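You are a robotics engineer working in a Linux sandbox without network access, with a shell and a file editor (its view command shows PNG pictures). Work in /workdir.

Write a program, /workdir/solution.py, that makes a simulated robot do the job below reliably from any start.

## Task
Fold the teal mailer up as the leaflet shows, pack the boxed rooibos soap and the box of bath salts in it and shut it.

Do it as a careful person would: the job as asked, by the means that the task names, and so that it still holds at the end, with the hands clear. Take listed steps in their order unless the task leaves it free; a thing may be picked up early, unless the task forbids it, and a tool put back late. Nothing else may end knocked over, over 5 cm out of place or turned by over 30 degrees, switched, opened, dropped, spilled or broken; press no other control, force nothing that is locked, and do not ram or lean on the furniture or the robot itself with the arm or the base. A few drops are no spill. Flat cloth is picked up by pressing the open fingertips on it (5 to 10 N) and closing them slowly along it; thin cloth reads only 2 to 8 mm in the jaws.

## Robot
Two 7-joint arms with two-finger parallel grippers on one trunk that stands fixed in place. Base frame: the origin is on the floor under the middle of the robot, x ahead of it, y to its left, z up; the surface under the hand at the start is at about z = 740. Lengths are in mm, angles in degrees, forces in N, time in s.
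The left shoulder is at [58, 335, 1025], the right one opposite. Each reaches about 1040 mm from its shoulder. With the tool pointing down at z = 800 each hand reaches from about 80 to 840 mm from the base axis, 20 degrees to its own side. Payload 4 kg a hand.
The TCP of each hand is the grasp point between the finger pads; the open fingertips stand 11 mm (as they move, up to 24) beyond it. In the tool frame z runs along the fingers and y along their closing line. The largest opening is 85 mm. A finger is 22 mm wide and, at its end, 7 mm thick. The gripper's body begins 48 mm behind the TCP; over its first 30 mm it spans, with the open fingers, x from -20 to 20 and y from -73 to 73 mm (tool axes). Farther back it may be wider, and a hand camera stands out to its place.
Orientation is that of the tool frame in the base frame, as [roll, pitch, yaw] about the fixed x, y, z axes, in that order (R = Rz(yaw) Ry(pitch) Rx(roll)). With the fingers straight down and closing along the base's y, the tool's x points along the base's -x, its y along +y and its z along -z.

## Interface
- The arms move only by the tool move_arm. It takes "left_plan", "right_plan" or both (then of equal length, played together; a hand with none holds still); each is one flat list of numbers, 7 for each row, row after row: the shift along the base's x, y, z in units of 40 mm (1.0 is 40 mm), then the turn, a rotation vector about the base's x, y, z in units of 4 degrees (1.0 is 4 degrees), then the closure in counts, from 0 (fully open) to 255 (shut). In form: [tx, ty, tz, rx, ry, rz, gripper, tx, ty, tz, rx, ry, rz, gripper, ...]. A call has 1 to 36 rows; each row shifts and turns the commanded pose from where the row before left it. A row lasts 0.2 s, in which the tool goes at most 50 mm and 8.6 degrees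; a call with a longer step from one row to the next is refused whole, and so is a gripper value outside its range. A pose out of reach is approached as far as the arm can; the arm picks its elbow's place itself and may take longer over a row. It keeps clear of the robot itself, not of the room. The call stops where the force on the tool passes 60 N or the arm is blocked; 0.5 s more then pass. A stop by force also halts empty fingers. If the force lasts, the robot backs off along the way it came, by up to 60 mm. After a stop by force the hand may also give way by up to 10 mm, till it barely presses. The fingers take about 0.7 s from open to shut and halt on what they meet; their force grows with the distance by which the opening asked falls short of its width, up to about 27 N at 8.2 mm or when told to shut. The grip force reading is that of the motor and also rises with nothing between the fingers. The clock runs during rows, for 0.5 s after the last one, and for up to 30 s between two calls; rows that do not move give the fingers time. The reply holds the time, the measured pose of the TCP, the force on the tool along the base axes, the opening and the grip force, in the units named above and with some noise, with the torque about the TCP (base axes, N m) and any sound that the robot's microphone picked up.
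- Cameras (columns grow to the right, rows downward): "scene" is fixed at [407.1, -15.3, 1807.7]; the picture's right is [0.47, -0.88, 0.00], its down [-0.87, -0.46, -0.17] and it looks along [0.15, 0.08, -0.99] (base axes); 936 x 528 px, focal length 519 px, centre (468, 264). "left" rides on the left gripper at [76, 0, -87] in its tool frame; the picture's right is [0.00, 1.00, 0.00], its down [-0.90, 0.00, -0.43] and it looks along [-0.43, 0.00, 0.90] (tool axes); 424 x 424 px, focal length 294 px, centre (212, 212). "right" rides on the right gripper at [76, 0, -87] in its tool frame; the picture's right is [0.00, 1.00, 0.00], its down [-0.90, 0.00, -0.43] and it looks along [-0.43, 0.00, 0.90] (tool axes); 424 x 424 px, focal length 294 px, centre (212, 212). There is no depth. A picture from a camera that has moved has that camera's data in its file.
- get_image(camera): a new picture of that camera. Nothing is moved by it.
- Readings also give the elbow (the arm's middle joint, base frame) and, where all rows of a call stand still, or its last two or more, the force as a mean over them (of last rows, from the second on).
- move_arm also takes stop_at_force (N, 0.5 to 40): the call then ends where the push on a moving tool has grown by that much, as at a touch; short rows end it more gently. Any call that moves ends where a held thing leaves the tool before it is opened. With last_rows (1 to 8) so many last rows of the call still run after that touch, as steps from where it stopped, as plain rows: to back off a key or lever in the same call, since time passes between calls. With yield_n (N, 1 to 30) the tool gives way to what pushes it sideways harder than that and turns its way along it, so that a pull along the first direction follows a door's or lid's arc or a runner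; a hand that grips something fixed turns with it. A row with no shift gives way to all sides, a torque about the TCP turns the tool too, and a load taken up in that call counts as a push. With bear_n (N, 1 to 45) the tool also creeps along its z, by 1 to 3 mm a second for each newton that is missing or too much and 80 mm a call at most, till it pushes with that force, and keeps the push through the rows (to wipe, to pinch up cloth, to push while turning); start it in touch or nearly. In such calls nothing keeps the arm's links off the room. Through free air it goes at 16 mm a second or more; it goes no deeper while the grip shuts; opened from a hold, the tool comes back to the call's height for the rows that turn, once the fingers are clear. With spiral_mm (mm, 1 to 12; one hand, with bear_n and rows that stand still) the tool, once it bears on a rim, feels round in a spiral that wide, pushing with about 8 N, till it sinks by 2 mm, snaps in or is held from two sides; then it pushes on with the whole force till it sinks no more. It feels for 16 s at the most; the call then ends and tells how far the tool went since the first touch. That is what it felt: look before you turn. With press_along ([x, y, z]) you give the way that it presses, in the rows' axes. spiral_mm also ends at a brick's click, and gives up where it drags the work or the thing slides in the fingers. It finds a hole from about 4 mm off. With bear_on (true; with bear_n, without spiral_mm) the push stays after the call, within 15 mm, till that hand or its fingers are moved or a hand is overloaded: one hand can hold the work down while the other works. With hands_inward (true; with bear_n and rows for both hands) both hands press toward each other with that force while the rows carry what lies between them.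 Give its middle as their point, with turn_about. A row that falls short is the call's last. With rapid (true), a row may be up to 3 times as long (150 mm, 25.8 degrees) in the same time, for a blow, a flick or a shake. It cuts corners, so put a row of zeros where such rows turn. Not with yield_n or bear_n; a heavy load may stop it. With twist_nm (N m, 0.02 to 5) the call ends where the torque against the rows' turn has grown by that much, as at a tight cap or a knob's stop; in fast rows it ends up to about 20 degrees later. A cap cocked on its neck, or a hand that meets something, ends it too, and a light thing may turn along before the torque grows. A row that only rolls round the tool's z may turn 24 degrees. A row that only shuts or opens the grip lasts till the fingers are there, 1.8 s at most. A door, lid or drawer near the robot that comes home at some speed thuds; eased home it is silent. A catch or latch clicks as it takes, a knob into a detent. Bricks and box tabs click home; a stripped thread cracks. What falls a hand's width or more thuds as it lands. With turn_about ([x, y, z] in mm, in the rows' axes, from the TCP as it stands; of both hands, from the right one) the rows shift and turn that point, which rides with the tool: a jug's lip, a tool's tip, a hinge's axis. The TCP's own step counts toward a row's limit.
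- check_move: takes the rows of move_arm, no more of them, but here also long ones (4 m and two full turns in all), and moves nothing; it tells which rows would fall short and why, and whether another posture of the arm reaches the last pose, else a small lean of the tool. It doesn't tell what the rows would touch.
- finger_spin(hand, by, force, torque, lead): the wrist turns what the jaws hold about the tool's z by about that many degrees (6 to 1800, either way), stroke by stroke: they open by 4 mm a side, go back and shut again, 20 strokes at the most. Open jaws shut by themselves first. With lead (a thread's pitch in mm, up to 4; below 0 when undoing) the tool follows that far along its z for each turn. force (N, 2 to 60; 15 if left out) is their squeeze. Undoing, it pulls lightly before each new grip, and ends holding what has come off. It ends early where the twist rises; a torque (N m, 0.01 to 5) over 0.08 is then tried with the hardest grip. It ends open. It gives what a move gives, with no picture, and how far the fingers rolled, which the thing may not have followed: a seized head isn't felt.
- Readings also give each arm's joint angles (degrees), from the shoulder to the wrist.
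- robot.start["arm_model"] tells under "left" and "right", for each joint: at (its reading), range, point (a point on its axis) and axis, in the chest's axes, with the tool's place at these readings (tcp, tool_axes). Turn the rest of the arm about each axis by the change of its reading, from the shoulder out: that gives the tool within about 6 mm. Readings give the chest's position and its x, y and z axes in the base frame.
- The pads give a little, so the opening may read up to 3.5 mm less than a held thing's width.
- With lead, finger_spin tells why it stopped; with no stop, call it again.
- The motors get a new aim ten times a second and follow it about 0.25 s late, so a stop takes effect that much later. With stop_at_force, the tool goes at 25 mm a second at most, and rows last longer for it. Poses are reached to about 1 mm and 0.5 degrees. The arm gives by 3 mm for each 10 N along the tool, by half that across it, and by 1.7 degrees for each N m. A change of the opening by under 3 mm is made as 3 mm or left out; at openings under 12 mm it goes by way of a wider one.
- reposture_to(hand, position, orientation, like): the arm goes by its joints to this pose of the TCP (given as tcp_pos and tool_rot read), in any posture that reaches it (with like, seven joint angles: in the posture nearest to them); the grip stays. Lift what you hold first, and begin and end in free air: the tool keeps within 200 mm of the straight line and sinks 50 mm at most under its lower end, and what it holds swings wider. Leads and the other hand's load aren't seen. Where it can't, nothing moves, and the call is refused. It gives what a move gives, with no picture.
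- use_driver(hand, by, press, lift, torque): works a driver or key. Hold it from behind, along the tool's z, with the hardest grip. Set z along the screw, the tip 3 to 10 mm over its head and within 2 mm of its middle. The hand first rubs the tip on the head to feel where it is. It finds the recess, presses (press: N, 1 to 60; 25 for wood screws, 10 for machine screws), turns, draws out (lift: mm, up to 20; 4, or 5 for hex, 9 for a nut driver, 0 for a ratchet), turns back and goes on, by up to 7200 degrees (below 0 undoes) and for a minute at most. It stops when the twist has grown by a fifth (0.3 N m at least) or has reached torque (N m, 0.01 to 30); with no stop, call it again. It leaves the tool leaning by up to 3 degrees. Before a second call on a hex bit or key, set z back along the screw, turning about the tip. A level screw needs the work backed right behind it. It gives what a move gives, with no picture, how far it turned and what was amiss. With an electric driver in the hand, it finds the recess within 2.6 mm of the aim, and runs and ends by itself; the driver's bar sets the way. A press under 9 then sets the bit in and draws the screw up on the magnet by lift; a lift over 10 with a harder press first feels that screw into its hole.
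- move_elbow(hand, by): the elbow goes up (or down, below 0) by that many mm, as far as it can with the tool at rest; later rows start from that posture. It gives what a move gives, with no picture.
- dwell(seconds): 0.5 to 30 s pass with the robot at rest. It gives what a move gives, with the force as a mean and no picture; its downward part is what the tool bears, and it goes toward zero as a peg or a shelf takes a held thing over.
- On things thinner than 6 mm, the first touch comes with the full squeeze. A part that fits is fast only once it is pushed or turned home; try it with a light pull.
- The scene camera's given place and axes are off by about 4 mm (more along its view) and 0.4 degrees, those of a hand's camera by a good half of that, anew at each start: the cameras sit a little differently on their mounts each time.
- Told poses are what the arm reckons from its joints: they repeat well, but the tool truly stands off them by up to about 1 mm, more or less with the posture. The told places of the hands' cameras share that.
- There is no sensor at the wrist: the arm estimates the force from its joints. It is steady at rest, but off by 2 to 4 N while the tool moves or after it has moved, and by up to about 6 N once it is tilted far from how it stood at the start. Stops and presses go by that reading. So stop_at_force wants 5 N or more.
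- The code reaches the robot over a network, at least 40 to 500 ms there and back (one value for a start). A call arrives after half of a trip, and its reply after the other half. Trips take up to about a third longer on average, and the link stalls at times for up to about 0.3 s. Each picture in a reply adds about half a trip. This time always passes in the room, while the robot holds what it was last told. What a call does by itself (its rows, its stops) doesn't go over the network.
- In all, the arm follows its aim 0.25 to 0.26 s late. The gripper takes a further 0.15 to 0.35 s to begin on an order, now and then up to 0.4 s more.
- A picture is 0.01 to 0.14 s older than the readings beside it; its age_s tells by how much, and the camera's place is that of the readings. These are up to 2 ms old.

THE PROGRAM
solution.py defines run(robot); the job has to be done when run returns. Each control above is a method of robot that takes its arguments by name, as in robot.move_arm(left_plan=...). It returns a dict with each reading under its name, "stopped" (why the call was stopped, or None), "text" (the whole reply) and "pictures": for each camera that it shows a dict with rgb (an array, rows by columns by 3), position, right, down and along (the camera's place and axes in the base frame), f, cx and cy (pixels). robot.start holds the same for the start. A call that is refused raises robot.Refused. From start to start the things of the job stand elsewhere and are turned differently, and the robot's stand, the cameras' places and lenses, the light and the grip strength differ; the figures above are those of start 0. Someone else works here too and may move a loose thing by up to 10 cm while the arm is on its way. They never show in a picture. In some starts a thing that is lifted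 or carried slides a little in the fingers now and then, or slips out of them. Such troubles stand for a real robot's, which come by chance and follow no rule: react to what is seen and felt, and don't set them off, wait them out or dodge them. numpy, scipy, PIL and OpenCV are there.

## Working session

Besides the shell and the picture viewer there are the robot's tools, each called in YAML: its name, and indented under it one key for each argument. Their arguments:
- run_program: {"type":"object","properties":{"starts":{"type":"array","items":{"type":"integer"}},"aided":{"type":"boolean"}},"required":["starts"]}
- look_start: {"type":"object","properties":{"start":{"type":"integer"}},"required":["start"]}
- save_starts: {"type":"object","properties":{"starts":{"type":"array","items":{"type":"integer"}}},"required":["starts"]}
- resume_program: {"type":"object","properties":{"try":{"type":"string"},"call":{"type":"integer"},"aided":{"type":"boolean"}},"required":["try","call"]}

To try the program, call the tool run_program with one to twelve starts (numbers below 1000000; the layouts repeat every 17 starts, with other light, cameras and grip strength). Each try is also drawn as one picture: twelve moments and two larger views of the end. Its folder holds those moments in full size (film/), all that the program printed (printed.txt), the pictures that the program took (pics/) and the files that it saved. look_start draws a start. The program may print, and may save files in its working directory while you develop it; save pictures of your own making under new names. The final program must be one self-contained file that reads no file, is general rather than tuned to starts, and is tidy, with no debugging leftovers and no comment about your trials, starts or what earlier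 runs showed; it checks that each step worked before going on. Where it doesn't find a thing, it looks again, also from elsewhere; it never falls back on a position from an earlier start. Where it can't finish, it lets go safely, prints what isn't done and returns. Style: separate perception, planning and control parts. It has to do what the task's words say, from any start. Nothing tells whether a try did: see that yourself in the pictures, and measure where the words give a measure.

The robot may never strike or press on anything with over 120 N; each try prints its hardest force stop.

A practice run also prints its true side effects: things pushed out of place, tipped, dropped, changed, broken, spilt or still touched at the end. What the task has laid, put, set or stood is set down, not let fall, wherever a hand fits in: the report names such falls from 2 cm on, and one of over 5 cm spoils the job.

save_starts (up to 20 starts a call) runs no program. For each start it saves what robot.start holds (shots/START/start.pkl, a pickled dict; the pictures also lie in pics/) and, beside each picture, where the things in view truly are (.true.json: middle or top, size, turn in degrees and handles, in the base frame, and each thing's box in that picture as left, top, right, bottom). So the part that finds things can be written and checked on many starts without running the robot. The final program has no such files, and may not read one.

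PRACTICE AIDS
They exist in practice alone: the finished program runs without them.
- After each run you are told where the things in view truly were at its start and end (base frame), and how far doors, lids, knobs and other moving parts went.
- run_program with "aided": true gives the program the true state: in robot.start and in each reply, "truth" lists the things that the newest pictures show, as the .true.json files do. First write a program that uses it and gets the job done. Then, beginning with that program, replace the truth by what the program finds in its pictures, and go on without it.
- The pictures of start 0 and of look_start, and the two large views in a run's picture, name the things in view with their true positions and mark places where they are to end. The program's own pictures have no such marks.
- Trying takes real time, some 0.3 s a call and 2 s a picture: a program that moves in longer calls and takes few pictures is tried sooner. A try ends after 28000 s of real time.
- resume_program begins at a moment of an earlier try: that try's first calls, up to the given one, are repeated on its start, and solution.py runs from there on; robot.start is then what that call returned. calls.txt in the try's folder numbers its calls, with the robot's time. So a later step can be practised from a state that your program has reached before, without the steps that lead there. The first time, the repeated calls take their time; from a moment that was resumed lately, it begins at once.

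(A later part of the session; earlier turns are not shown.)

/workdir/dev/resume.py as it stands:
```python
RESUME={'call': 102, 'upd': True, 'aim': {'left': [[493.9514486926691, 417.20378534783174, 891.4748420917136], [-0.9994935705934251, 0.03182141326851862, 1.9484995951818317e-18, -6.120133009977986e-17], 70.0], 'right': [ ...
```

```bash
cd /workdir && ls -la . src dev && cat mk.sh && cat src/a_geo.py src/c_ctl.py
```

```text
.:
total 68
drwxr-xr-x  9 agent agent  4096 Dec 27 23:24 .
drwxr-xr-x 22 root  root   4096 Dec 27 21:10 ..
drwxr-xr-x  2 agent agent  4096 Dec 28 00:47 dev
-rwxr-xr-x  1 agent agent   133 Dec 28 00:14 mk.sh
drwxr-xr-x  2 agent agent  4096 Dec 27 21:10 pics
drwxr-xr-x 30 agent agent  4096 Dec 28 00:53 runs
drwxr-xr-x 19 agent agent  4096 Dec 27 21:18 shots
-rw-r--r--  1 agent agent 27393 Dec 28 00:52 solution.py
drwxr-xr-x  2 agent agent  4096 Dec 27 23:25 src
drwxr-xr-x  3 agent agent  4096 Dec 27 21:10 start0
drwxr-xr-x  2 agent agent  4096 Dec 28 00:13 tmp

dev:
total 112
drwxr-xr-x 2 agent agent  4096 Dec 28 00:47 .
drwxr-xr-x 9 agent agent  4096 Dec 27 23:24 ..
-rw-r--r-- 1 agent agent  5915 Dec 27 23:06 ctl.py
-rw-r--r-- 1 agent agent  3860 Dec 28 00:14 dbg.py
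-rw-r--r-- 1 agent agent   727 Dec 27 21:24 e1.py
-rw-r--r-- 1 agent agent   685 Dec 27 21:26 e2.py
-rw-r--r-- 1 agent agent  1191 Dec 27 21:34 e3.py
-rw-r--r-- 1 agent agent  1256 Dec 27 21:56 e4.py
-rw-r--r-- 1 agent agent   227 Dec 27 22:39 e5.py
-rw-r--r-- 1 agent agent   670 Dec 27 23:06 e6.py
-rw-r--r-- 1 agent agent   300 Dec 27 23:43 e7.py
-rw-r--r-- 1 agent agent    59 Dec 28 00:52 e8.py
-rw-r--r-- 1 agent agent   321 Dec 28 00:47 e9.py
-rw-r--r-- 1 agent agent  2373 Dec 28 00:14 fake.py
-rw-r--r-- 1 agent agent  1591 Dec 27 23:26 kin.py
-rw-r--r-- 1 agent agent  4823 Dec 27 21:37 lib.py
-rw-r--r-- 1 agent agent  1471 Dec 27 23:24 model.py
-rw-r--r-- 1 agent agent   552 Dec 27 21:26 mont.py
-rw-r--r-- 1 agent agent 14624 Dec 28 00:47 old_steps1.py
-rw-r--r-- 1 agent agent  1102 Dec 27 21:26 rect.py
-rw-r--r-- 1 agent agent   511 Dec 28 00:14 res.py
-rw-r--r-- 1 agent agent   444 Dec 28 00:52 resume.py
-rw-r--r-- 1 agent agent  2743 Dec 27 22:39 steps.py

src:
total 36
drwxr-xr-x 2 agent agent  4096 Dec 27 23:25 .
drwxr-xr-x 9 agent agent  4096 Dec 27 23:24 ..
-rw-r--r-- 1 agent agent  2234 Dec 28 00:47 a_geo.py
-rw-r--r-- 1 agent agent  4856 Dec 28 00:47 c_ctl.py
-rw-r--r-- 1 agent agent 14469 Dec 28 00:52 d_steps.py
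#!/bin/bash
cd /workdir; cat src/a_geo.py src/c_ctl.py src/d_steps.py dev/model.py dev/resume.py dev/dbg.py "$@" > solution.py; date
import re

import numpy as np
from scipy.spatial.transform import Rotation as Rot

HANDS = ('left', 'right')
SIDE = {'left': -1, 'right': 1}
OTHER = {'left': 'right', 'right': 'left'}
TABLE = 740.0
UP = np.array([0.0, 0.0, 1.0])


def sin(a):
    return np.sin(np.radians(a))


def cos(a):
    return np.cos(np.radians(a))


def turn(axis, a):
    return Rot.from_euler(axis, a, degrees=True)


def vec(*x):
    return np.array(x, float)


def tool(side=0.0, fore=0.0, yaw=0.0):
    """Tool attitude in the mailer's axes. The fingers point down and the camera faces the front;
    the hand is rolled by yaw, then leans by side toward +x and by fore toward the front."""
    down = Rot.from_euler('xyz', [180, 0, 180], degrees=True)
    return turn('x', fore) * turn('y', side) * turn('z', yaw + 90) * down


def tip_reach(opening):
    """How far the fingertips stand beyond the TCP."""
    return np.sqrt(57.5 ** 2 - (opening / 2 - 5.7) ** 2) - 33.0


def tip_extent(attitude, direction):
    """How far the end of the shut fingers reaches from its middle along a direction."""
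    d = attitude.inv().apply(direction)
    return 11 * abs(d[0]) + 7 * abs(d[1])


class Frame:
    """Axes on the table top; the mailer's have x to its right and y toward its lid."""

    def __init__(self, x, y, yaw):
        self.origin = vec(x, y, TABLE)
        self.yaw = yaw
        self.rot = turn('z', yaw)

    def world(self, p):
        return self.origin + self.rot.apply(np.array(p, float))

    def local(self, p):
        return self.rot.inv().apply(np.array(p, float) - self.origin)

    def pose(self, tip, attitude, opening=0.0):
        """The TCP pose that puts the middle of the fingertips at tip."""
        rot = self.rot * attitude
        return self.world(tip) - rot.apply([0, 0, tip_reach(opening)]), rot, opening

    def touch(self, point, attitude, direction, height=None):
        """The pose in which the shut fingers, going along direction, just touch at point."""
        tip = np.array(point, float) - np.array(direction, float) * tip_extent(attitude, direction)
        if height is not None:
            tip[2] = height + tip_extent(attitude, -UP)
        return self.pose(tip, attitude)


SQUARE = Frame(0, 0, -90)


class Trouble(Exception):
    """A step did not work."""


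def wait(seconds):
    return 'wait', seconds


class Arms:
    """Plays paths of TCP poses on both arms and keeps track of what they were told."""

    JOINT_GIVE = np.array([0.72, 0.72, 1.0, 1.0, 2.7, 2.7, 2.7]) * 1e-6

    def __init__(self, robot):
        self.robot = robot
        self.state = robot.start
        self.heard = 0
        self.model = robot.start['arm_model']
        self.aim = {h: (*self.measured(h), min(self.state[h + '_opening'], 85.0)) for h in HANDS}

    def measured(self, hand):
        rot = Rot.from_euler('xyz', self.state[hand + '_tool_rot'], degrees=True)
        return np.array(self.state[hand + '_tcp_pos']), rot

    def opening(self, hand):
        return self.state[hand + '_opening']

    def tip(self, hand):
        p, rot = self.measured(hand)
        return p + rot.apply([0, 0, tip_reach(self.opening(hand))])

    def force(self, hand):
        return np.array(self.state[hand + '_contact_force'])

    def give(self, hand):
        """The fingertip's compliance (mm/N, base axes) in the present posture."""
        m = self.model[hand]
        rot, shift, points, axes = Rot.identity(), np.zeros(3), [], []
        for q, at, point, axis in zip(self.state[hand + '_joint angles'], m['at'], m['point'], m['axis']):
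            point, axis = np.array(point), np.array(axis) / np.linalg.norm(axis)
            points.append(rot.apply(point) + shift)
            axes.append(rot.apply(axis))
            step = Rot.from_rotvec(axis * np.radians(q - at))
            shift, rot = shift + rot.apply(point - step.apply(point)), rot * step
        along = self.measured(hand)[1].apply(UP)
        lever = np.cross(axes, rot.apply(m['tcp']) + shift + 24 * along - np.array(points))
        return (lever.T * self.JOINT_GIVE) @ lever + 0.12 * np.eye(3) + 0.24 * np.outer(along, along)

    def pushing(self, hand, pose, push):
        """The aim that makes the fingertip stand at pose while it pushes with a force (base axes)."""
        return (pose[0] + self.give(hand) @ push, *pose[1:])

    def shifted(self, hand, by, opening=None):
        p, rot, now = self.aim[hand]
        return p + by, rot, now if opening is None else opening

    def _rows(self, hand, path):
        last, speed, rows = self.aim[hand], 220.0, []
        for item in path:
            if np.isscalar(item):
                speed = item
            elif isinstance(item[0], str):
                rows += [last] * int(round(item[1] / 0.2))
            else:
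                step, spin = item[0] - last[0], (item[1] * last[1].inv()).as_rotvec()
                angle = np.degrees(np.linalg.norm(spin))
                roll = np.linalg.norm(step) < 1e-6 and np.linalg.norm(np.cross(spin, last[1].apply(UP))) < 1e-6
                n = max(1, int(np.ceil(max(np.linalg.norm(step) / (speed * 0.2), angle / (23 if roll else 8.4)) - 1e-3)))
                rows += [(last[0] + step * k / n, Rot.from_rotvec(spin * k / n) * last[1], item[2]) for k in range(1, n + 1)]
                last = item
        return rows

    def move(self, left=None, right=None, carrying=False, **options):
        """Play a path on either hand or both. A path lists poses, waits and speeds (mm/s).
        Returns False where the move was cut short."""
        rows = {h: self._rows(h, path) for h, path in zip(HANDS, (left, right)) if path}
        first, count = 0, max(map(len, rows.values()))
        while first < count:
            plans = {}
            for hand, poses in rows.items():
                flat = []
                for k in range(first, min(first + 36, count)):
                    p, rot, opening = pose = poses[min(k, len(poses) - 1)]
                    flat += [*(p - self.aim[hand][0]) / 40, *np.degrees((rot * self.aim[hand][1].inv()).as_rotvec()) / 4,
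                             round(np.clip(255 - 3 * opening, 0, 255))]
                    self.aim[hand] = pose
                plans[hand + '_plan'] = [float(x) for x in flat]
            self.state = self.robot.move_arm(**plans, **options)
            self.heard += self.state['text'].count('click')
            why = self.state['stopped']
            if why and 'left the tool' in why and not carrying:
                done = first + int(re.search(r'stopped in row (\d+)', self.state['text']).group(1))
                rest = {h: rows[h][min(done, len(rows[h])) - 1:] if h in rows else [self.aim[h]] for h in HANDS}
                self.settle(HANDS)
                return self.move(**rest, **options)
            if why or 'out of reach' in self.state['text']:
                self.settle(HANDS if why else rows)
                return False
            first += 36
        return True

    def settle(self, hands):
        for hand in hands:
            self.aim[hand] = (*self.measured(hand), self.aim[hand][2])
```

```bash
cd /workdir && cat src/d_steps.py && cat dev/dbg.py dev/model.py dev/res.py dev/e8.py dev/e9.py
```

```text
class Job:
    def __init__(self, robot):
        self.arms = Arms(robot)
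        self.frame = SQUARE

    def move(self, paths, **options):
        return self.arms.move(**paths, **options)

    def push(self, hand, pose, force):
        return self.arms.pushing(hand, pose, self.frame.rot.apply(force))

    def rise(self, hand, by, opening=None):
        return self.arms.shifted(hand, by * UP, opening)

    def square(self, goal):
        """Slide the flat blank to goal, caged by a fingertip in each of two opposite inside corners."""
        start = self.frame
        slant = -1 if start.yaw > -90 else 1

        def corner(frame, hand, gap, height, force=0):
            s = SIDE[hand]
            attitude = tool(yaw=-90 * s)
            x = s * (149.5 + gap + tip_extent(attitude, vec(1, 0, 0)))
            y = s * slant * (60 + gap + tip_extent(attitude, vec(0, 1, 0)))
            pose = frame.touch((x, y, 0), attitude, np.zeros(3), height)
            return self.arms.pushing(hand, pose, frame.rot.apply(force * vec(-s, -s * slant * 0.7, -0.7)))

        self.move({h: [corner(start, h, 8, 130), corner(start, h, 8, 15), 40, corner(start, h, 8, -1.5)] for h in HANDS})
        say(self, 'down', q=True)
        way = [Frame(*(start.origin + (goal.origin - start.origin) * k)[:2], start.yaw + (goal.yaw - start.yaw) * k)
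               for k in np.linspace(0, 1, 7)]
        self.move({h: [25, corner(start, h, 0, 0, 3.5), 60] + [corner(f, h, 0, 0, 3.5) for f in way[1:]] for h in HANDS})
        self.frame = goal
        say(self, 'dragged', q=True)
        self.move({h: [corner(goal, h, 6, 0), corner(goal, h, 8, 70)] for h in HANDS})

    def above(self, spot, attitude, height):
        return self.frame.touch((*spot, 0), attitude, np.zeros(3), height)

    def press(self, hand, spot, attitude, force=32):
        """The path that goes down on the floor of the mailer and holds it to the table."""
        pose = self.above(spot, attitude, 3)
        return [40, pose, 60, self.push(hand, pose, -force * UP)]

    def unpress(self, hand, spot, attitude, height):
        return [60, self.above(spot, attitude, 4), 220, self.above(spot, attitude, height)]

    def front_wall(self, over=142):
        F, x, spot, holder = self.frame, -30, (-6, 14), tool(side=30)

        def on_wall(a, force):
            attitude = tool(side=-20 * np.clip((a - 30) / 60, 0, 1))
            out, normal = vec(0, -cos(a), sin(a)), vec(0, sin(a), cos(a))
            r = 62.5 if a < 90 else 48
            point = vec(x, -59, 1.5) + r * out - 1.5 * normal
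            height = min(46, point[2] - 1.0 - max(0, a - 35) * 0.25) if a < 90 else point[2]
            return self.push('left', F.touch(point, attitude, (0, 1, 0), height), -force * out + min(3, a / 3) * normal)

        self.move(dict(right=[self.above((spot[0] + 50, spot[1]), holder, 90), self.above(spot, holder, 8)],
                       left=[self.above((x - 30, -145), tool(), 70), self.above((x, -140), tool(), 15), 60, self.above((x, -140), tool(), -1.5)]))
        say(self, 'pre', q=True)
        self.move(dict(right=self.press('right', spot, holder), left=[wait(0.8), 30, on_wall(0, 13)]))
        say(self, 'push')
        self.move(dict(left=[12, on_wall(3, 13), 30] + [on_wall(a, 12) for a in range(6, 31, 6)] + [70]
                       + [on_wall(a, max(0, (60 - a) / 3)) for a in range(40, 131, 10)] + [30, on_wall(over, 0)]))
        say(self, 'over', q=True); peek(self)
        self.move(dict(left=[wait(3.4), 100, on_wall(125, 0), self.above((x, -75), tool(side=-20), 80)],
                       right=[wait(4.2)] + self.unpress('right', spot, holder, 20)))
        say(self, 'off'); peek(self, upd=True)

    def raise_lid(self):
        F, x, spot, holder = self.frame, -30, (-5, -22), tool(side=24, fore=20)
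        worker = tool(fore=9, yaw=25)

        def on_tuck(lid, force, lap):
            bend = lid + min(9, lid * 0.4)
            out = vec(0, cos(bend), sin(bend))
            point = vec(x, 122 + 114.6 * cos(lid), 1.5 + 114.6 * sin(lid)) + 56.4 * out
            point -= lap * (out if bend > 99 else vec(0, -sin(9), 1))
            pose = F.touch(point, worker, (0, -1, 0), max(0, point[2]))
            return self.push('left', pose, (0, -force, min(1, lid / 5) - 1))

        behind = (x, 313)
        self.move(dict(right=[self.above(spot, holder, 8)],
                       left=[self.above((-120, -40), tool(side=-10), 110), self.above((-110, 200), worker, 60), self.above(behind, worker, 15),
                             50, self.above(behind, worker, -2)]))
        self.move(dict(right=self.press('right', spot, holder), left=[wait(0.8), 25, on_tuck(0, 10, 2.5)]))
        say(self, 'push')
        self.move(dict(left=[12, on_tuck(1, 10, 2.5), 30, on_tuck(3, 9, 2.5), 70] + [on_tuck(a, 9 - a / 7, 2.5) for a in range(9, 40, 6)]
                       + [150, on_tuck(20, -8, 2.5), self.above(behind, worker, 35), self.above(behind, worker, 3)]))
        say(self, 'set'); peek(self)
        self.move(dict(left=[70] + [on_tuck(a, 6 - a / 10, 18) for a in range(8, 49, 8)] + [130]
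                       + [on_tuck(a, 0, min(32, a - 38)) for a in range(58, 100, 10)] + [wait(0.6)]))
        say(self, 'lid up'); peek(self)

    def back_wall(self, over=145):
        F, x = self.frame, -30

        def on_wall(a, r, force=0, lift=0):
            attitude = tool(side=-12, fore=-15 - 15 * np.clip((a - 50) / 60, 0, 1), yaw=180)
            out, normal = vec(0, cos(a), sin(a)), vec(0, -sin(a), cos(a))
            point = vec(x, 59, 1.5) + r * out - 1.5 * normal
            height = max(-1, point[2] - (1 if force else 7)) + lift
            return self.push('left', F.touch(point, attitude, (0, -1, 0), height), -force * out + min(3, a / 3) * normal)

        rolled = self.arms.aim['left'][0], F.rot * tool(fore=9, yaw=180), 0
        down = [F.touch((x, y, 0), tool(side=-8, fore=fore, yaw=180), (0, -1, 0), z)
                for y, z, fore in ((105, 105, -2), (98, 72, -12), (100, 48, -17), (108, 26, -17), (123, 14, -15))]
        if not self.move(dict(left=[rolled, 120, *down, 60, on_wall(0, 67, lift=5), 20, on_wall(0, 67)])): return
        self.move(dict(left=[30, on_wall(0, 64.5, 10), 12, on_wall(3, 64.5, 10), 40] + [on_wall(a, 64.5, 9) for a in range(7, 43, 7)]
                       + [100, on_wall(30, 74), on_wall(15, 76), on_wall(3, 74)]))
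        say(self, 'under', ['left'], q=True); peek(self)
        self.move(dict(left=[70, on_wall(12, 60), on_wall(28, 53), on_wall(45, 48)] + [on_wall(a, 48) for a in range(60, 91, 15)]))
        say(self, '90', ['left'], q=True); peek(self)
        self.move(dict(left=[70] + [on_wall(a, 48) for a in range(105, 136, 15)] + [30, on_wall(over, 48)]))
        say(self, 'over', ['left'], q=True); peek(self)
        self.move(dict(left=[wait(3.4), 100, on_wall(120, 48), on_wall(95, 48), self.above((x - 10, 125), tool(side=-20, fore=-20, yaw=180), 30),
                             220, self.above((-185, 125), tool(side=-40, fore=-5, yaw=195), 25)]))
        say(self, 'off', ['left'], q=True); peek(self, upd=True)

    def ears(self, hand, walls, over=152):
        F, s = self.frame, SIDE[hand]
        attitude = tool(side=50 * s, yaw=-205 * s)

        def on_ear(t, a, d=38, gap=0):
            wall = walls[t]
            along, inward = vec(0, t * cos(wall), sin(wall)), vec(0, -t * sin(wall), cos(wall))
            out, normal = vec(s * cos(a), 0, 0) + inward * sin(a), vec(-s * sin(a), 0, 0) + inward * cos(a)
            return F.touch(vec(95 * s, 59 * t, 1.5) + d * out - (1.5 + gap) * normal + (15 + 4 * sin(a)) * along, attitude, normal)

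        for t in (1, -1):
            self.move({hand: [self.above((185 * s, 90 * t), attitude, 15), on_ear(t, 0, gap=14), 80]
                       + [on_ear(t, a) for a in range(0, 141, 20)] + [40, on_ear(t, over)]})
            say(self, 'ear', [hand], q=True); peek(self)
            self.move({hand: [wait(2.6), 120, on_ear(t, 125), on_ear(t, 100), on_ear(t, 75), 220, self.above((185 * s, 25 * t), attitude, 15)]})
            peek(self)

    def roll_of(self, hand, rot):
        """The hand's roll in the mailer's axes, within the range that its wrist allows."""
        attitude = self.frame.rot.inv() * rot * tool().inv()
        yaw = attitude.as_euler('XYZ', degrees=True)[2] * -SIDE[hand]
        return ((yaw + 40) % 360 - 40) * -SIDE[hand]

    def rolling(self, hand, start, goal):
        """The path that rolls the hand on the spot from pose start to the roll of pose goal."""
        by = self.roll_of(hand, goal[1]) - self.roll_of(hand, start[1])
        return [(start[0], start[1] * turn('z', -by * k / 3), start[2]) for k in (1, 2, 3)] if abs(by) > 40 else []

    def swap(self, holder):
        """Hand the holding over to holder; the other hand goes out to its own side."""
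        s, worker = SIDE[holder], OTHER[holder]
        spot, attitude = (30 * s, -4), tool(side=18 * s, yaw=-270 * s)
        p, rot = self.arms.measured(worker)
        up, ready = (p + 95 * UP, rot, 0), self.above((-190 * s, -10), tool(side=-25 * s, yaw=190 * s), 95)
        out = self.frame.pose((-190 * s, -10, 100), self.frame.rot.inv() * rot)
        first = self.above((185 * s, -10), tool(side=25 * s, yaw=-230 * s), 95)
        self.move({worker: [60, (p + UP, rot, 0), 220, up, out, *self.rolling(worker, out, ready), ready],
                   holder: [wait(1), first, self.above(spot, attitude, 90), self.above(spot, attitude, 8), *self.press(holder, spot, attitude)]})
        say(self, 'swap', q=True); peek(self, upd=True)

    def jaws(self, hand, x, y, z, opening, lean=0, fore=0, force=(0, 0)):
        """The open hand on its own side of the mailer, its outer fingertip's inner edge x from the middle."""
        s = SIDE[hand]
        attitude = tool(side=s * lean, fore=fore, yaw=-180 * s)
        across = attitude.apply((0, 1, 0))
        tip = vec(s * x, y, z) - across * np.sign(across[0]) * s * opening / 2
        return self.push(hand, self.frame.pose(tip, attitude, opening), vec(s * force[0], 0, force[1]))

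    def raise_side(self, hand):
        y = -32

        def on_end(a, r, push=0, drop=1, opening=85):
            force = -push * vec(cos(a), sin(a)) + min(1, a / 3) * vec(-sin(a), cos(a))
            return self.jaws(hand, 165 + r * cos(a) + 1.5 * sin(a), y, max(-0.5, r * sin(a) - drop), opening, 5, force=force)

        def pinched(b, opening=0):
            return self.jaws(hand, 98.2 + 70 * cos(b) + opening / 2, y, 40 + 66 * sin(b), opening)

        self.move({hand: [on_end(0, 77, drop=-60), on_end(0, 77, drop=-8), 20, on_end(0, 77), 30, on_end(0, 68, 10)]})
        say(self, 'push', [hand], q=True)
        self.move({hand: [12, on_end(3, 68, 10), 45] + [on_end(a, 68, 9 - a / 10) for a in range(9, 52, 7)]})
        say(self, '51', [hand]); peek(self)
        self.move({hand: [100, on_end(35, 76), on_end(15, 79), on_end(3, 77)]})
        say(self, 'under', [hand]); peek(self)
        self.move({hand: [70] + [on_end(a, 68, drop=18, opening=w) for a, w in ((18, 85), (30, 85), (42, 80), (52, 75), (62, 68))]
                   + [pinched(0, 60), pinched(0), wait(0.6)]})
        say(self, 'pinch', [hand]); peek(self)
        self.move({hand: [60] + [pinched(b) for b in range(10, 81, 10)] + [wait(0.6)]})
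        say(self, 'lifted', [hand]); peek(self)
        self.move({hand: [100, pinched(55), pinched(55, 70), wait(0.6), 220, self.jaws(hand, 205, y, 135, 70)]})
        say(self, 'off', [hand]); peek(self)

    def roll_side(self, hand):
        def jaws(x, z, lean, opening, press=0):
            return self.jaws(hand, x, 25, z, opening, lean, 40, (0, -press))

        def by_inner(x, z, lean, opening):
            return jaws(x + opening * cos(lean), z - opening * sin(lean) * cos(40), lean, opening)

        self.move({hand: [by_inner(215, 120, 30, 55), by_inner(200, 76, 45, 55), 90, by_inner(175, 76, 45, 55), by_inner(150, 91, 45, 55)]})
        say(self, 'near', [hand], q=True); peek(self)
        self.move({hand: [90, by_inner(118, 104, 45, 55), by_inner(90, 106, 45, 55), by_inner(72, 96, 42, 52), by_inner(61, 76, 30, 46)]})
        say(self, 'up', [hand], q=True); peek(self)
        self.move({hand: [40, jaws(100, 55, 12, 42), jaws(100, 50, 0, 38), jaws(100, 43, 0, 32), jaws(100, 40, 0, 25), jaws(100, 40, 0, 18),
                          jaws(96, 41, 0, 0), wait(0.8)]})
        say(self, 'shut', [hand], q=True); peek(self)
        self.move({hand: [jaws(101, 41, 0, 16), wait(0.4), 50, jaws(101, 25, 0, 16), jaws(96, 25, 0, 0), wait(0.8)]})
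        say(self, 'shut2', [hand]); peek(self)
        self.move({hand: [25, jaws(96, 19, 0, 0, 33), wait(0.2)]})
        say(self, 'down', [hand]); peek(self)
        self.move({hand: [self.arms.shifted(hand, np.zeros(3), 25), wait(0.6)]})
        say(self, 'open', [hand]); peek(self)
        self.move({hand: [60, jaws(107, 30, 0, 25), 200, jaws(107, 100, 0, 25)]})
        say(self, 'off', [hand]); peek(self)

    def clamp_ears(self, hand):
        F, s = self.frame, SIDE[hand]
        attitude = tool(yaw=-270 * s)

        def astride(a, force=0, lift=0):
            y, z = 59 + 51 * cos(a) - 42 * sin(a), 1.5 + 51 * sin(a) + 42 * cos(a)
            return self.push(hand, F.pose((99 * s, 0, z + lift), attitude, 2 * (y - 7)), -force * UP)

        p, rot = self.arms.measured(hand)
        self.move({hand: [60, (p + UP, rot, 0), 220, self.above((30 * s, -10), attitude, 90), astride(66, lift=25), 60, astride(66, lift=4), wait(0.4)]})
        self.move({hand: [20, astride(68, 3), astride(74, 4), wait(0.2), astride(80, 5), wait(0.2), astride(86, 6), wait(0.2), astride(92, 12), wait(0.4)]})
        say(self, 'clamp', [hand], q=True); peek(self)

    def unclamp(self, hand):
        """Take the hand off the ears and hand the holding over to the other one."""
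        F, s, holder = self.frame, SIDE[hand], OTHER[hand]
        spot, attitude = (-30 * s, -12), tool(side=-18 * s, yaw=270 * s)
        ready = self.jaws(hand, 242, -32, 95, 85, 5)
        self.move({hand: [60, F.pose((99 * s, -5, 75), tool(yaw=-270 * s), 30), 220, F.pose((140 * s, -20, 95), tool(yaw=-270 * s), 30), ready],
                   holder: [wait(1), self.above((-60 * s, -20), tool(side=-18 * s, fore=10, yaw=240 * s), 100), self.above(spot, attitude, 90),
                            self.above(spot, attitude, 8), *self.press(holder, spot, attitude)]})
        say(self, 'swap', q=True); peek(self, upd=True)

# ---- development aids
import json,sys
FAKE=None
np.set_printoptions(precision=1,suppress=True,linewidth=200)
class Spy:
    def __init__(s,robot):
        s.robot=robot; s.Refused=robot.Refused; s.start=dict(robot.start); s.n=RESUME['call'] if RESUME else 0; s.job=None; s.fresh={}; s.truth={}; s.note(robot.start); s.pics=[]
        if 'left_tcp_pos' not in s.start: s.start.update(robot.dwell(seconds=0.5)); s.n+=1
        if 'arm_model' not in s.start: s.start['arm_model']=ARM_MODEL
    def note(s,r):
        if r.get('truth'): s.fresh={x['name']:x for x in r['truth']}; s.truth.update(s.fresh)
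    def move_arm(s,**k):
        s.n+=1; r=s.robot.move_arm(**k)
        extra=[l[:200] for l in r['text'].split('\n') if l and not l.startswith(('left_','right_','chest','time_s','left joints','right joints'))]
        extra=[l for l in extra if not l.startswith('stops so far')]
        if extra: print('  TXT',extra)
        if s.job:
            J=s.job
            with open('aims.jsonl','a') as f: f.write(json.dumps(dict(n=s.n,stopped=bool(r['stopped']),frame=[*J.frame.origin[:2],J.frame.yaw],aim={h:[list(a[0]),list(a[1].as_quat()),float(a[2])] for h,a in J.arms.aim.items()}))+'\n')
        return r
    def dwell(s,**k): s.n+=1; return s.robot.dwell(**k)
    def get_image(s,camera):
        s.n+=1; r=s.robot.get_image(camera=camera); s.note(r)
        if r.get('truth'):
            with open('truth.jsonl','a') as f: f.write(json.dumps(dict(n=s.n,cam=camera,truth=r['truth']))+'\n')
        return r
    def __getattr__(s,k): return getattr(s.robot,k)
    def fit(s):
        M={'front wall':(0,-59),'back wall':(0,59),'left outer wall':(-98.2,0),'right outer wall':(98.2,0)}
        a=[];b=[];T=s.fresh
        for n,p in M.items():
            if 'teal mailer '+n in T: a.append(p); b.append(T['teal mailer '+n]['pivot'][:2])
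        if 'teal mailer' in T: a.append((0,0)); b.append(T['teal mailer']['centre'][:2])
        for n,t in T.items():
            if 'now' in t and t['centre'][2]<742.5:
                k=n[12:]; sg=-1 if 'left' in k else 1; k=k.replace('left ','').replace('right ','')
                c={'front ear':(121.2,-89.2),'back ear':(121.2,89.2),'outer wall':(130,0),'wall top':(164.8,0),'inner wall':(199.1,0),'lid wing':(110.3,180.1),'lid':(0,179.5),'tuck flap':(0,264.9),'front wall':(0,-90.4),'back wall':(0,90.6)}[k]
                a.append((sg*c[0],c[1])); b.append(t['centre'][:2])
        if len(a)<2: return None
        a=np.array(a)@[1,1j]; b=np.array(b)@[1,1j]; r=np.sum((b-b.mean())*np.conj(a-a.mean())); r/=abs(r); o=b.mean()-r*a.mean()
        return Frame(o.real,o.imag,np.degrees(np.angle(r)))
    def angles(s):
        sh=lambda n:''.join(w[0] for w in n.split()[2:]) if n.split()[2]!='lid' else 'lid'
        return ' '.join(f"{sh(n)}={t['now']:.0f}" for n,t in sorted(s.fresh.items()) if 'now' in t and abs(t['now'])>1.5)
def say(J,tag,hands=HANDS,q=False):
    A=J.arms; F=J.frame
    for h in hands:
        p,R=A.measured(h); i=F.rot.inv()
        print(f"{tag} #{A.robot.n} t={A.state['time_s']} {h[0]}",F.local(A.tip(h)),'e',i.apply(p-A.aim[h][0]),'F',i.apply(A.force(h)),'w',A.opening(h),np.round(A.state[h+'_joint angles']).astype(int) if q else '')
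def peek(J,cam='scene',upd=False):
    S=J.arms.robot; S.get_image(camera=cam); F=S.fit(); old=J.frame
    print('  see',cam,f"{old.local(F.origin)[:2]} {F.yaw-old.yaw:.1f}" if F else None,S.angles())
    if upd and F: J.frame=F
def begin(robot):
    S=Spy(robot); J=Job(S); S.job=J
    if FAKE: J.frame=Frame(*FAKE[2:5]) if len(FAKE)>2 else Frame(*FAKE[:2],-90); S.job=None
    elif RESUME and RESUME.get('aim'):
        J.frame=Frame(*RESUME['frame']); J.arms.aim={h:(np.array(a[0]),Rot.from_quat(a[1]),a[2]) for h,a in RESUME['aim'].items()}
        if S.fit() and RESUME.get('upd'): J.frame=S.fit()
    else: J.frame=S.fit()
    return J
ARM_MODEL={'left': {'at': [-27.08, 33.95, -53.8, 84.61, 27.79, 75.43, 150.94], 'range': [[-175.0, 175.0], [-126.0, 126.0], [-175.0, 175.0], [2.0, 145.0], [-175.0, 175.0], [-117.0, 117.0], [-175.0, 175.0]], 'point': [[60.0, 330.0, -128.4], [57.6, 334.8, 0.0], [159.3, 394.0, 174.5], [261.8, 442.2, 351.9], [436.2, 339.0, 302.6], [525.8, 289.2, 276.1], [525.9, 289.0, 108.6]], 'axis': [[0.0, 0.0, -1.0], [-0.4553, 0.8903, 0.0], [0.4972, 0.2543, 0.8295], [0.3271, 0.8306, -0.4507], [0.8468, -0.4694, -0.2504], [0.485, 0.8745, 0.0008], [0.0014, 0.0002, -1.0]], 'slides': [False, False, False, False, False, False, False], 'tcp': [526.1, 289.1, -33.4], 'tool_axes': [[-1.0, -0.0008, -0.0014], [-0.0008, 1.0, 0.0002], [0.0014, 0.0002, -1.0]]}, 'right': {'at': [-7.23, 33.42, -44.45, 82.53, 23.69, 73.66, 140.86], 'range': [[-175.0, 175.0], [-126.0, 126.0], [-175.0, 175.0], [2.0, 145.0], [-175.0, 175.0], [-117.0, 117.0], [-175.0, 175.0]], 'point': [[60.0, -330.0, -128.4], [59.3, -335.3, 0.0], [173.5, -356.2, 175.6], [285.3, -365.8, 353.6], [437.3, -234.7, 297.5], [516.1, -170.4, 267.7], [516.0, -170.2, 100.2]], 'axis': [[0.0, 0.0, 1.0], [0.1259, 0.992, 0.0], [-0.5464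, 0.0693, -0.8346], [-0.49, 0.7817, 0.3857], [-0.7444, -0.6055, 0.2814], [-0.6309, 0.7758, 0.0003], [0.0001, -0.0002, 1.0]], 'slides': [False, False, False, False, False, False, False], 'tcp': [515.9, -170.2, -41.8], 'tool_axes': [[-1.0, 0.0003, 0.0001], [0.0003, 1.0, 0.0002], [-0.0001, 0.0002, -1.0]]}}
"""usage: res.py [try call [upd]] : writes dev/resume.py"""
import sys,json,os
R=None
if len(sys.argv)>1:
    t,c=sys.argv[1],int(sys.argv[2]); R=dict(call=c,upd=len(sys.argv)>3); f=f'/workdir/runs/{t}/aims.jsonl'
    if os.path.exists(f):
        L=[json.loads(l) for l in open(f)]; L=[l for l in L if l['n']<=c]
        if L and not L[-1]['stopped']: R.update(aim=L[-1]['aim'],frame=L[-1]['frame'])
open('/workdir/dev/resume.py','w').write(f'RESUME={R!r}\n'); print('aims' if R and 'aim' in R else 'no aims')
def run(robot):
    J=begin(robot)
    J.roll_side('left')
def run(robot):
    J=begin(robot)
    J.front_wall(); J.raise_lid()
    J.back_wall()
    walls={-1:78,1:72}
    J.ears('left',walls)
    J.swap('left')
    J.ears('right',walls)
    J.raise_side('right'); J.clamp_ears('left'); J.roll_side('right')
    J.unclamp('left')
    J.raise_side('left')
    J.roll_side('left')
```

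```bash
cd /workdir && ls runs/029_start0 runs/029_start0/pics runs/029_start0/film | head -80; cat runs/029_start0/printed.txt; cat runs/027_start0/printed.txt | head -40; cat dev/fake.py dev/rect.py dev/mont.py dev/kin.py
```

```text
runs/029_start0:
aims.jsonl
calls.txt
film
film.png
pics
printed.txt
solution.py
truth.jsonl

runs/029_start0/film:
00_172s.png
01_182s.png
02_194s.png
03_197s.png
04_200s.png
05_203s.png
06_207s.png
07_210s.png
08_213s.png
09_216s.png
10_218s.png
11_218s.png

runs/029_start0/pics:
136_scene.json
136_scene.png
138_scene.json
138_scene.png
140_scene.json
140_scene.png
142_scene.json
142_scene.png
144_scene.json
144_scene.png
146_scene.json
146_scene.png
148_scene.json
148_scene.png
150_scene.json
150_scene.png
near #103 t=200.0 l [-169.4   12.5   75.1] e [ 0.2 -0.  -1. ] F [-0.7 -4.8  0.2] w 55.7 [-60  57 -26 100 -45  52 100]
  see scene [0. 0.] 0.0 bw=87 fw=89 lbe=84 lfe=85 liw=13 low=48 lwt=26 lid=-6 riw=88 row=90 rwt=91
up #105 t=202.8 l [-81.6  17.5  66.8] e [-0.6 -0.2 -0.5] F [-1.  -1.   3.4] w 46.4 [-66  59 -53 124 -80   4 130]
  see scene [0. 0.] 0.0 bw=87 fw=89 lbe=90 lfe=90 liw=27 low=89 lwt=63 lid=-6 riw=88 row=90 rwt=91
shut #107 t=206.8 l [-91.8  24.9  42.2] e [ 3.9 -0.3  1.2] F [ 6.6 -2.3  5.4] w 17.6 [-49  68 -70 138 -44 -62  76]
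  see scene [0. 0.] 0.0 bw=88 fw=89 lbe=89 lfe=90 liw=74 low=89 lwt=90 lid=-6 riw=88 row=90 rwt=91
shut2 #109 t=209.7 l [-91.4  25.   36.9] e [ 4.3 -0.4 11.7] F [ 6.6 -6.5 26.1] w 19.1 
  see scene [0. 0.] 0.0 bw=88 fw=89 lbe=89 lfe=90 liw=76 low=89 lwt=88 lid=-6 riw=88 row=90 rwt=91
down #111 t=212.6 l [-91.6  25.1  19.8] e [ 5.3  4.3 19.3] F [ 5.8 -1.9 40.9] w 17.6 
  see scene [0. 0.] 0.0 bw=88 fw=89 lbe=90 lfe=90 liw=96 low=89 lwt=75 lid=-6 riw=88 row=90 rwt=91
open #113 t=215.9 l [-95.3  24.   20.9] e [ 2.   3.8 20.4] F [-0.1 -3.5  0. ] w 24.9 
  see scene [0. 0.] 0.0 bw=88 fw=89 lbe=90 lfe=90 liw=104 low=90 lwt=75 lid=-6 riw=88 row=90 rwt=91
  TXT ['heard: click, click']
off #115 t=217.8 l [-94.9  25.   99.5] e [-0.2  0.  -0.6] F [ 1.7 -1.2 -0.4] w 24.9 
  see scene [0. 0.] 0.0 bw=89 fw=89 lbe=90 lfe=90 liw=98 low=90 lwt=82 lid=-6 riw=88 row=90 rwt=91
up #73 t=154.2 r [81.3 17.1 64.7] e [ 0.6 -0.3 -1.3] F [0.3 0.2 0.7] w 47.3 [ 48  47  -5 108 -30 -27 -11]
  see scene [0.2 0. ] 0.1 bw=92 fw=92 lbe=81 lfe=84 lid=-7 rfe=89 riw=96 row=87 rwt=7
  TXT ['stopped in row 7 (right hand): the held thing left the tool; the commanded pose is now the measured one']
60 #75 t=157.9 r [86.2 23.6 39.4] e [0. 0. 0.] F [-0.4 -0.   2.8] w 25.3 [ 95  75  71  82 -49  38 -36]
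  see scene [-0.9  1.1] 0.4 bw=91 fw=91 lbe=81 lfe=85 lid=-6 rfe=90 riw=139 row=90 rwt=12
shut #77 t=160.2 r [92.5 25.  38.3] e [-2.5 -0.2  3.4] F [-1.4  0.3  6.2] w 14.7 
  see scene [0.9 1.8] 1.0 bw=91 fw=91 lbe=80 lfe=83 rfe=90 riw=130 row=90 rwt=38
down #79 t=163.1 r [95.4 25.6 34. ] e [-2.2  2.3 21. ] F [ 6.4 -4.5 32.2] w 9.2 
  see scene [0.8 1.8] 1.0 bw=91 fw=91 lbe=80 lfe=83 rfe=90 riw=120 row=90 rwt=59
down #81 t=165.1 r [95.3 26.3 25.4] e [-4.9  5.2 23.5] F [ 2.8 -0.2 33.2] w 9.2 
  see scene [0.8 1.8] 1.0 bw=91 fw=91 lbe=80 lfe=83 rfe=90 riw=119 row=90 rwt=61
down #83 t=167.2 r [95.4 26.1 21.7] e [-7.1  6.8 28.8] F [ 0.1  3.8 39.2] w 9.7 
  see scene [0.8 1.8] 1.0 bw=91 fw=91 lbe=80 lfe=83 rfe=90 riw=117 row=90 rwt=63
  TXT ['heard: click, click']
open #85 t=169.3 r [95.8 22.4 16.2] e [-6.8  4.4 17.7] F [-4.3  4.1 25.4] w 25.3 
  see scene [1.1 1. ] 0.7 bw=91 fw=91 lbe=79 lfe=83 rfe=90 riw=88 row=90 rwt=92
off #87 t=172.0 r [94.1 24.9 40. ] e [-0.4 -0.1 -0.1] F [ 0.9 -0.6  0.8] w 25.3 
  see scene [2.6 0.4] 0.5 bw=91 fw=91 lbe=78 lfe=81 rfe=90 riw=88 row=90 rwt=91
"""usage: fake.py start cx cy [yaw] : runs solution.py on a kinematic stand-in and reports reach and joint margins"""
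import sys,pickle,json,numpy as np
from scipy.spatial.transform import Rotation as Rot
exec(open('/workdir/dev/kin.py').read())
class Fake:
    class Refused(Exception): pass
    def __init__(s,k):
        s.start=pickle.load(open(f'/workdir/shots/{k}/start.pkl','rb')); s.K={h:Kin(s.start,h) for h in('left','right')}
        s.q={h:np.array(s.start[h+'_joint angles']) for h in s.K}; s.t=0; s.w={h:85 for h in s.K}
        s.P={h:(np.array(s.start[h+'_tcp_pos']),Rot.from_euler('xyz',s.start[h+'_tool_rot'],degrees=True)) for h in s.K}
    def state(s):
        r=dict(stopped=None,text='',time_s=round(s.t,1))
        for h in s.K:
            r.update({h+'_tcp_pos':s.P[h][0],h+'_tool_rot':s.P[h][1].as_euler('xyz',degrees=True),h+'_opening':s.w[h],h+'_contact_force':np.zeros(3),h+'_joint angles':s.q[h],h+'_finger_force':0})
        return r
    def move_arm(s,**k):
        import traceback
        n=0
        for h in s.K:
            if h+'_plan' not in k: continue
            rows=np.array(k[h+'_plan']).reshape(-1,7); n=len(rows); worst=0; marg=np.full(7,999.)
            for r in rows:
                assert np.linalg.norm(r[:3])*40<=50.01 and np.linalg.norm(r[3:6])*4<=24
                s.P[h]=(s.P[h][0]+r[:3]*40,Rot.from_rotvec(np.radians(r[3:6]*4))*s.P[h][1]); s.w[h]=(255-r[6])/3
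                if np.abs(r[:6]).max()>0:
                    s.q[h],e,_=s.K[h].ik(*s.P[h],s.q[h],it=20,null=0.05); worst=max(worst,e)
                marg=np.minimum(marg,np.minimum(s.q[h]-s.K[h].lim[:,0],s.K[h].lim[:,1]-s.q[h]))
            if worst>1 or marg.min()<12:
                fr=[f for f in traceback.extract_stack() if f.name not in('move','move_arm')][-1]
                print(f'  !! {fr.name}:{fr.lineno} {h} short {worst:.0f} margin J{marg.argmin()+1}={marg.min():.0f}',np.round(s.q[h]).astype(int))
        s.t+=n*0.2+0.8
        return s.state()
    def dwell(s,seconds): s.t+=seconds; return s.state()
    def get_image(s,camera): return dict(pictures={camera:None})
if __name__=='__main__':
    g={}; exec(open('/workdir/solution.py').read(),g); R=Fake(int(sys.argv[1])); a=list(map(float,sys.argv[2:]))
    g['say']=lambda *a,**k:None; g['peek']=lambda *a,**k:None; g["FAKE"]=a; g["RESUME"]=None
    g['run'](R); print('time',R.t)
import sys,json,numpy as np,cv2
from PIL import Image,ImageDraw
def load(f):
    c=json.load(open(f[:-4]+'.json')); c['rgb']=np.array(Image.open(f).convert('RGB'))
    for k in('position','right','down','along'): c[k]=np.array(c[k])
    return c
def proj(c,P):
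    d=P-c['position']; z=d@c['along']
    return np.stack([c['cx']+c['f']*(d@c['right'])/z,c['cy']+c['f']*(d@c['down'])/z],-1)
def rect(c,O,yaw,x0,x1,y0,y1,s,z=743):
    X,Y=np.meshgrid(np.arange(x0,x1,1/s),np.arange(y1,y0,-1/s)); a=np.radians(yaw)
    P=np.stack([O[0]+X*np.cos(a)-Y*np.sin(a),O[1]+X*np.sin(a)+Y*np.cos(a),X*0+z],-1)
    uv=proj(c,P).astype(np.float32)-0.5
    return cv2.remap(c['rgb'],uv[...,0],uv[...,1],cv2.INTER_CUBIC)
def grid(im,x0,x1,y0,y1,s,step=20):
    I=Image.fromarray(im);D=ImageDraw.Draw(I,'RGBA')
    for x in range(x0,x1,step):
        D.line([((x-x0)*s,0),((x-x0)*s,I.height)],fill=(255,0,0,70)); D.text(((x-x0)*s+2,2),str(x),fill=(255,255,0))
    for y in range(y1,y0,-step):
        D.line([(0,(y1-y)*s),(I.width,(y1-y)*s)],fill=(255,0,0,70)); D.text((2,(y1-y)*s+2),str(y),fill=(255,255,0))
    return I
import sys,glob
from PIL import Image,ImageDraw
# usage: mont.py out cols scale files...
out,cols,sc=sys.argv[1],int(sys.argv[2]),float(sys.argv[3]); fs=sys.argv[4:]
ims=[Image.open(f).convert('RGB') for f in fs]
ims=[i.resize((int(i.width*sc),int(i.height*sc)),Image.LANCZOS) for i in ims]
w=max(i.width for i in ims);h=max(i.height for i in ims)
W=Image.new('RGB',(w*cols,h*((len(ims)+cols-1)//cols)))
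for k,i in enumerate(ims):
    ImageDraw.Draw(i).text((3,3),fs[k].split('/')[-1],fill=(255,255,0)); W.paste(i,((k%cols)*w,(k//cols)*h))
W.save(out)
class Kin:
    def __init__(s,start,hand):
        m=start['arm_model'][hand]
        s.at=np.array(m['at']); s.lim=np.array(m['range']); s.pt=np.array(m['point']); s.ax=np.array(m['axis']); s.ax/=np.linalg.norm(s.ax,axis=1)[:,None]
        s.tcp=np.array(m['tcp']); s.R0=Rot.from_matrix(np.array(m['tool_axes']).T).as_matrix(); s.c=np.array(start['chest position'])
    def fk(s,q):
        R=np.eye(3); t=np.zeros(3); P=[];A=[]
        for i in range(7):
            a=s.ax[i]; P.append(R@s.pt[i]+t); A.append(R@a)
            th=np.radians(q[i]-s.at[i]); K=np.array([[0,-a[2],a[1]],[a[2],0,-a[0]],[-a[1],a[0],0]])
            Q=np.eye(3)+np.sin(th)*K+(1-np.cos(th))*K@K
            t=t+R@(s.pt[i]-Q@s.pt[i]); R=R@Q
        return R@s.tcp+t+s.c,R@s.R0,np.array(P)+s.c,np.array(A)
    def ik(s,p,R,q0,it=60,null=0.0):
        q=np.array(q0,float); R=R.as_matrix(); mid=s.lim.mean(1); half=(s.lim[:,1]-s.lim[:,0])/2
        for k in range(it):
            x,Q,P,A=s.fk(q); e=np.r_[(p-x)/300,Rot.from_matrix(R@Q.T).as_rotvec()]
            J=np.vstack([np.cross(A,x-P).T/300,A.T])
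            Ji=J.T@np.linalg.inv(J@J.T+1e-4*np.eye(6)); dq=Ji@e
            if null and k<it-8:
                u=(q-mid)/half; dq+=(np.eye(7)-Ji@J)@(-null*np.sign(u)*np.abs(u)**7-null*np.radians(q-np.array([-20,35,-48,85,25,70,0]))*[.3,1,1,0,.3,0,0])
            m=np.abs(dq).max()
            if m>0.3: dq*=0.3/m
            q=np.clip(q+np.degrees(dq),s.lim[:,0],s.lim[:,1])
            if m<1e-4: break
        x,Q,P,A=s.fk(q)
        return q,np.linalg.norm(p-x)+300*Rot.from_matrix(R@Q.T).magnitude(),P[3]
```

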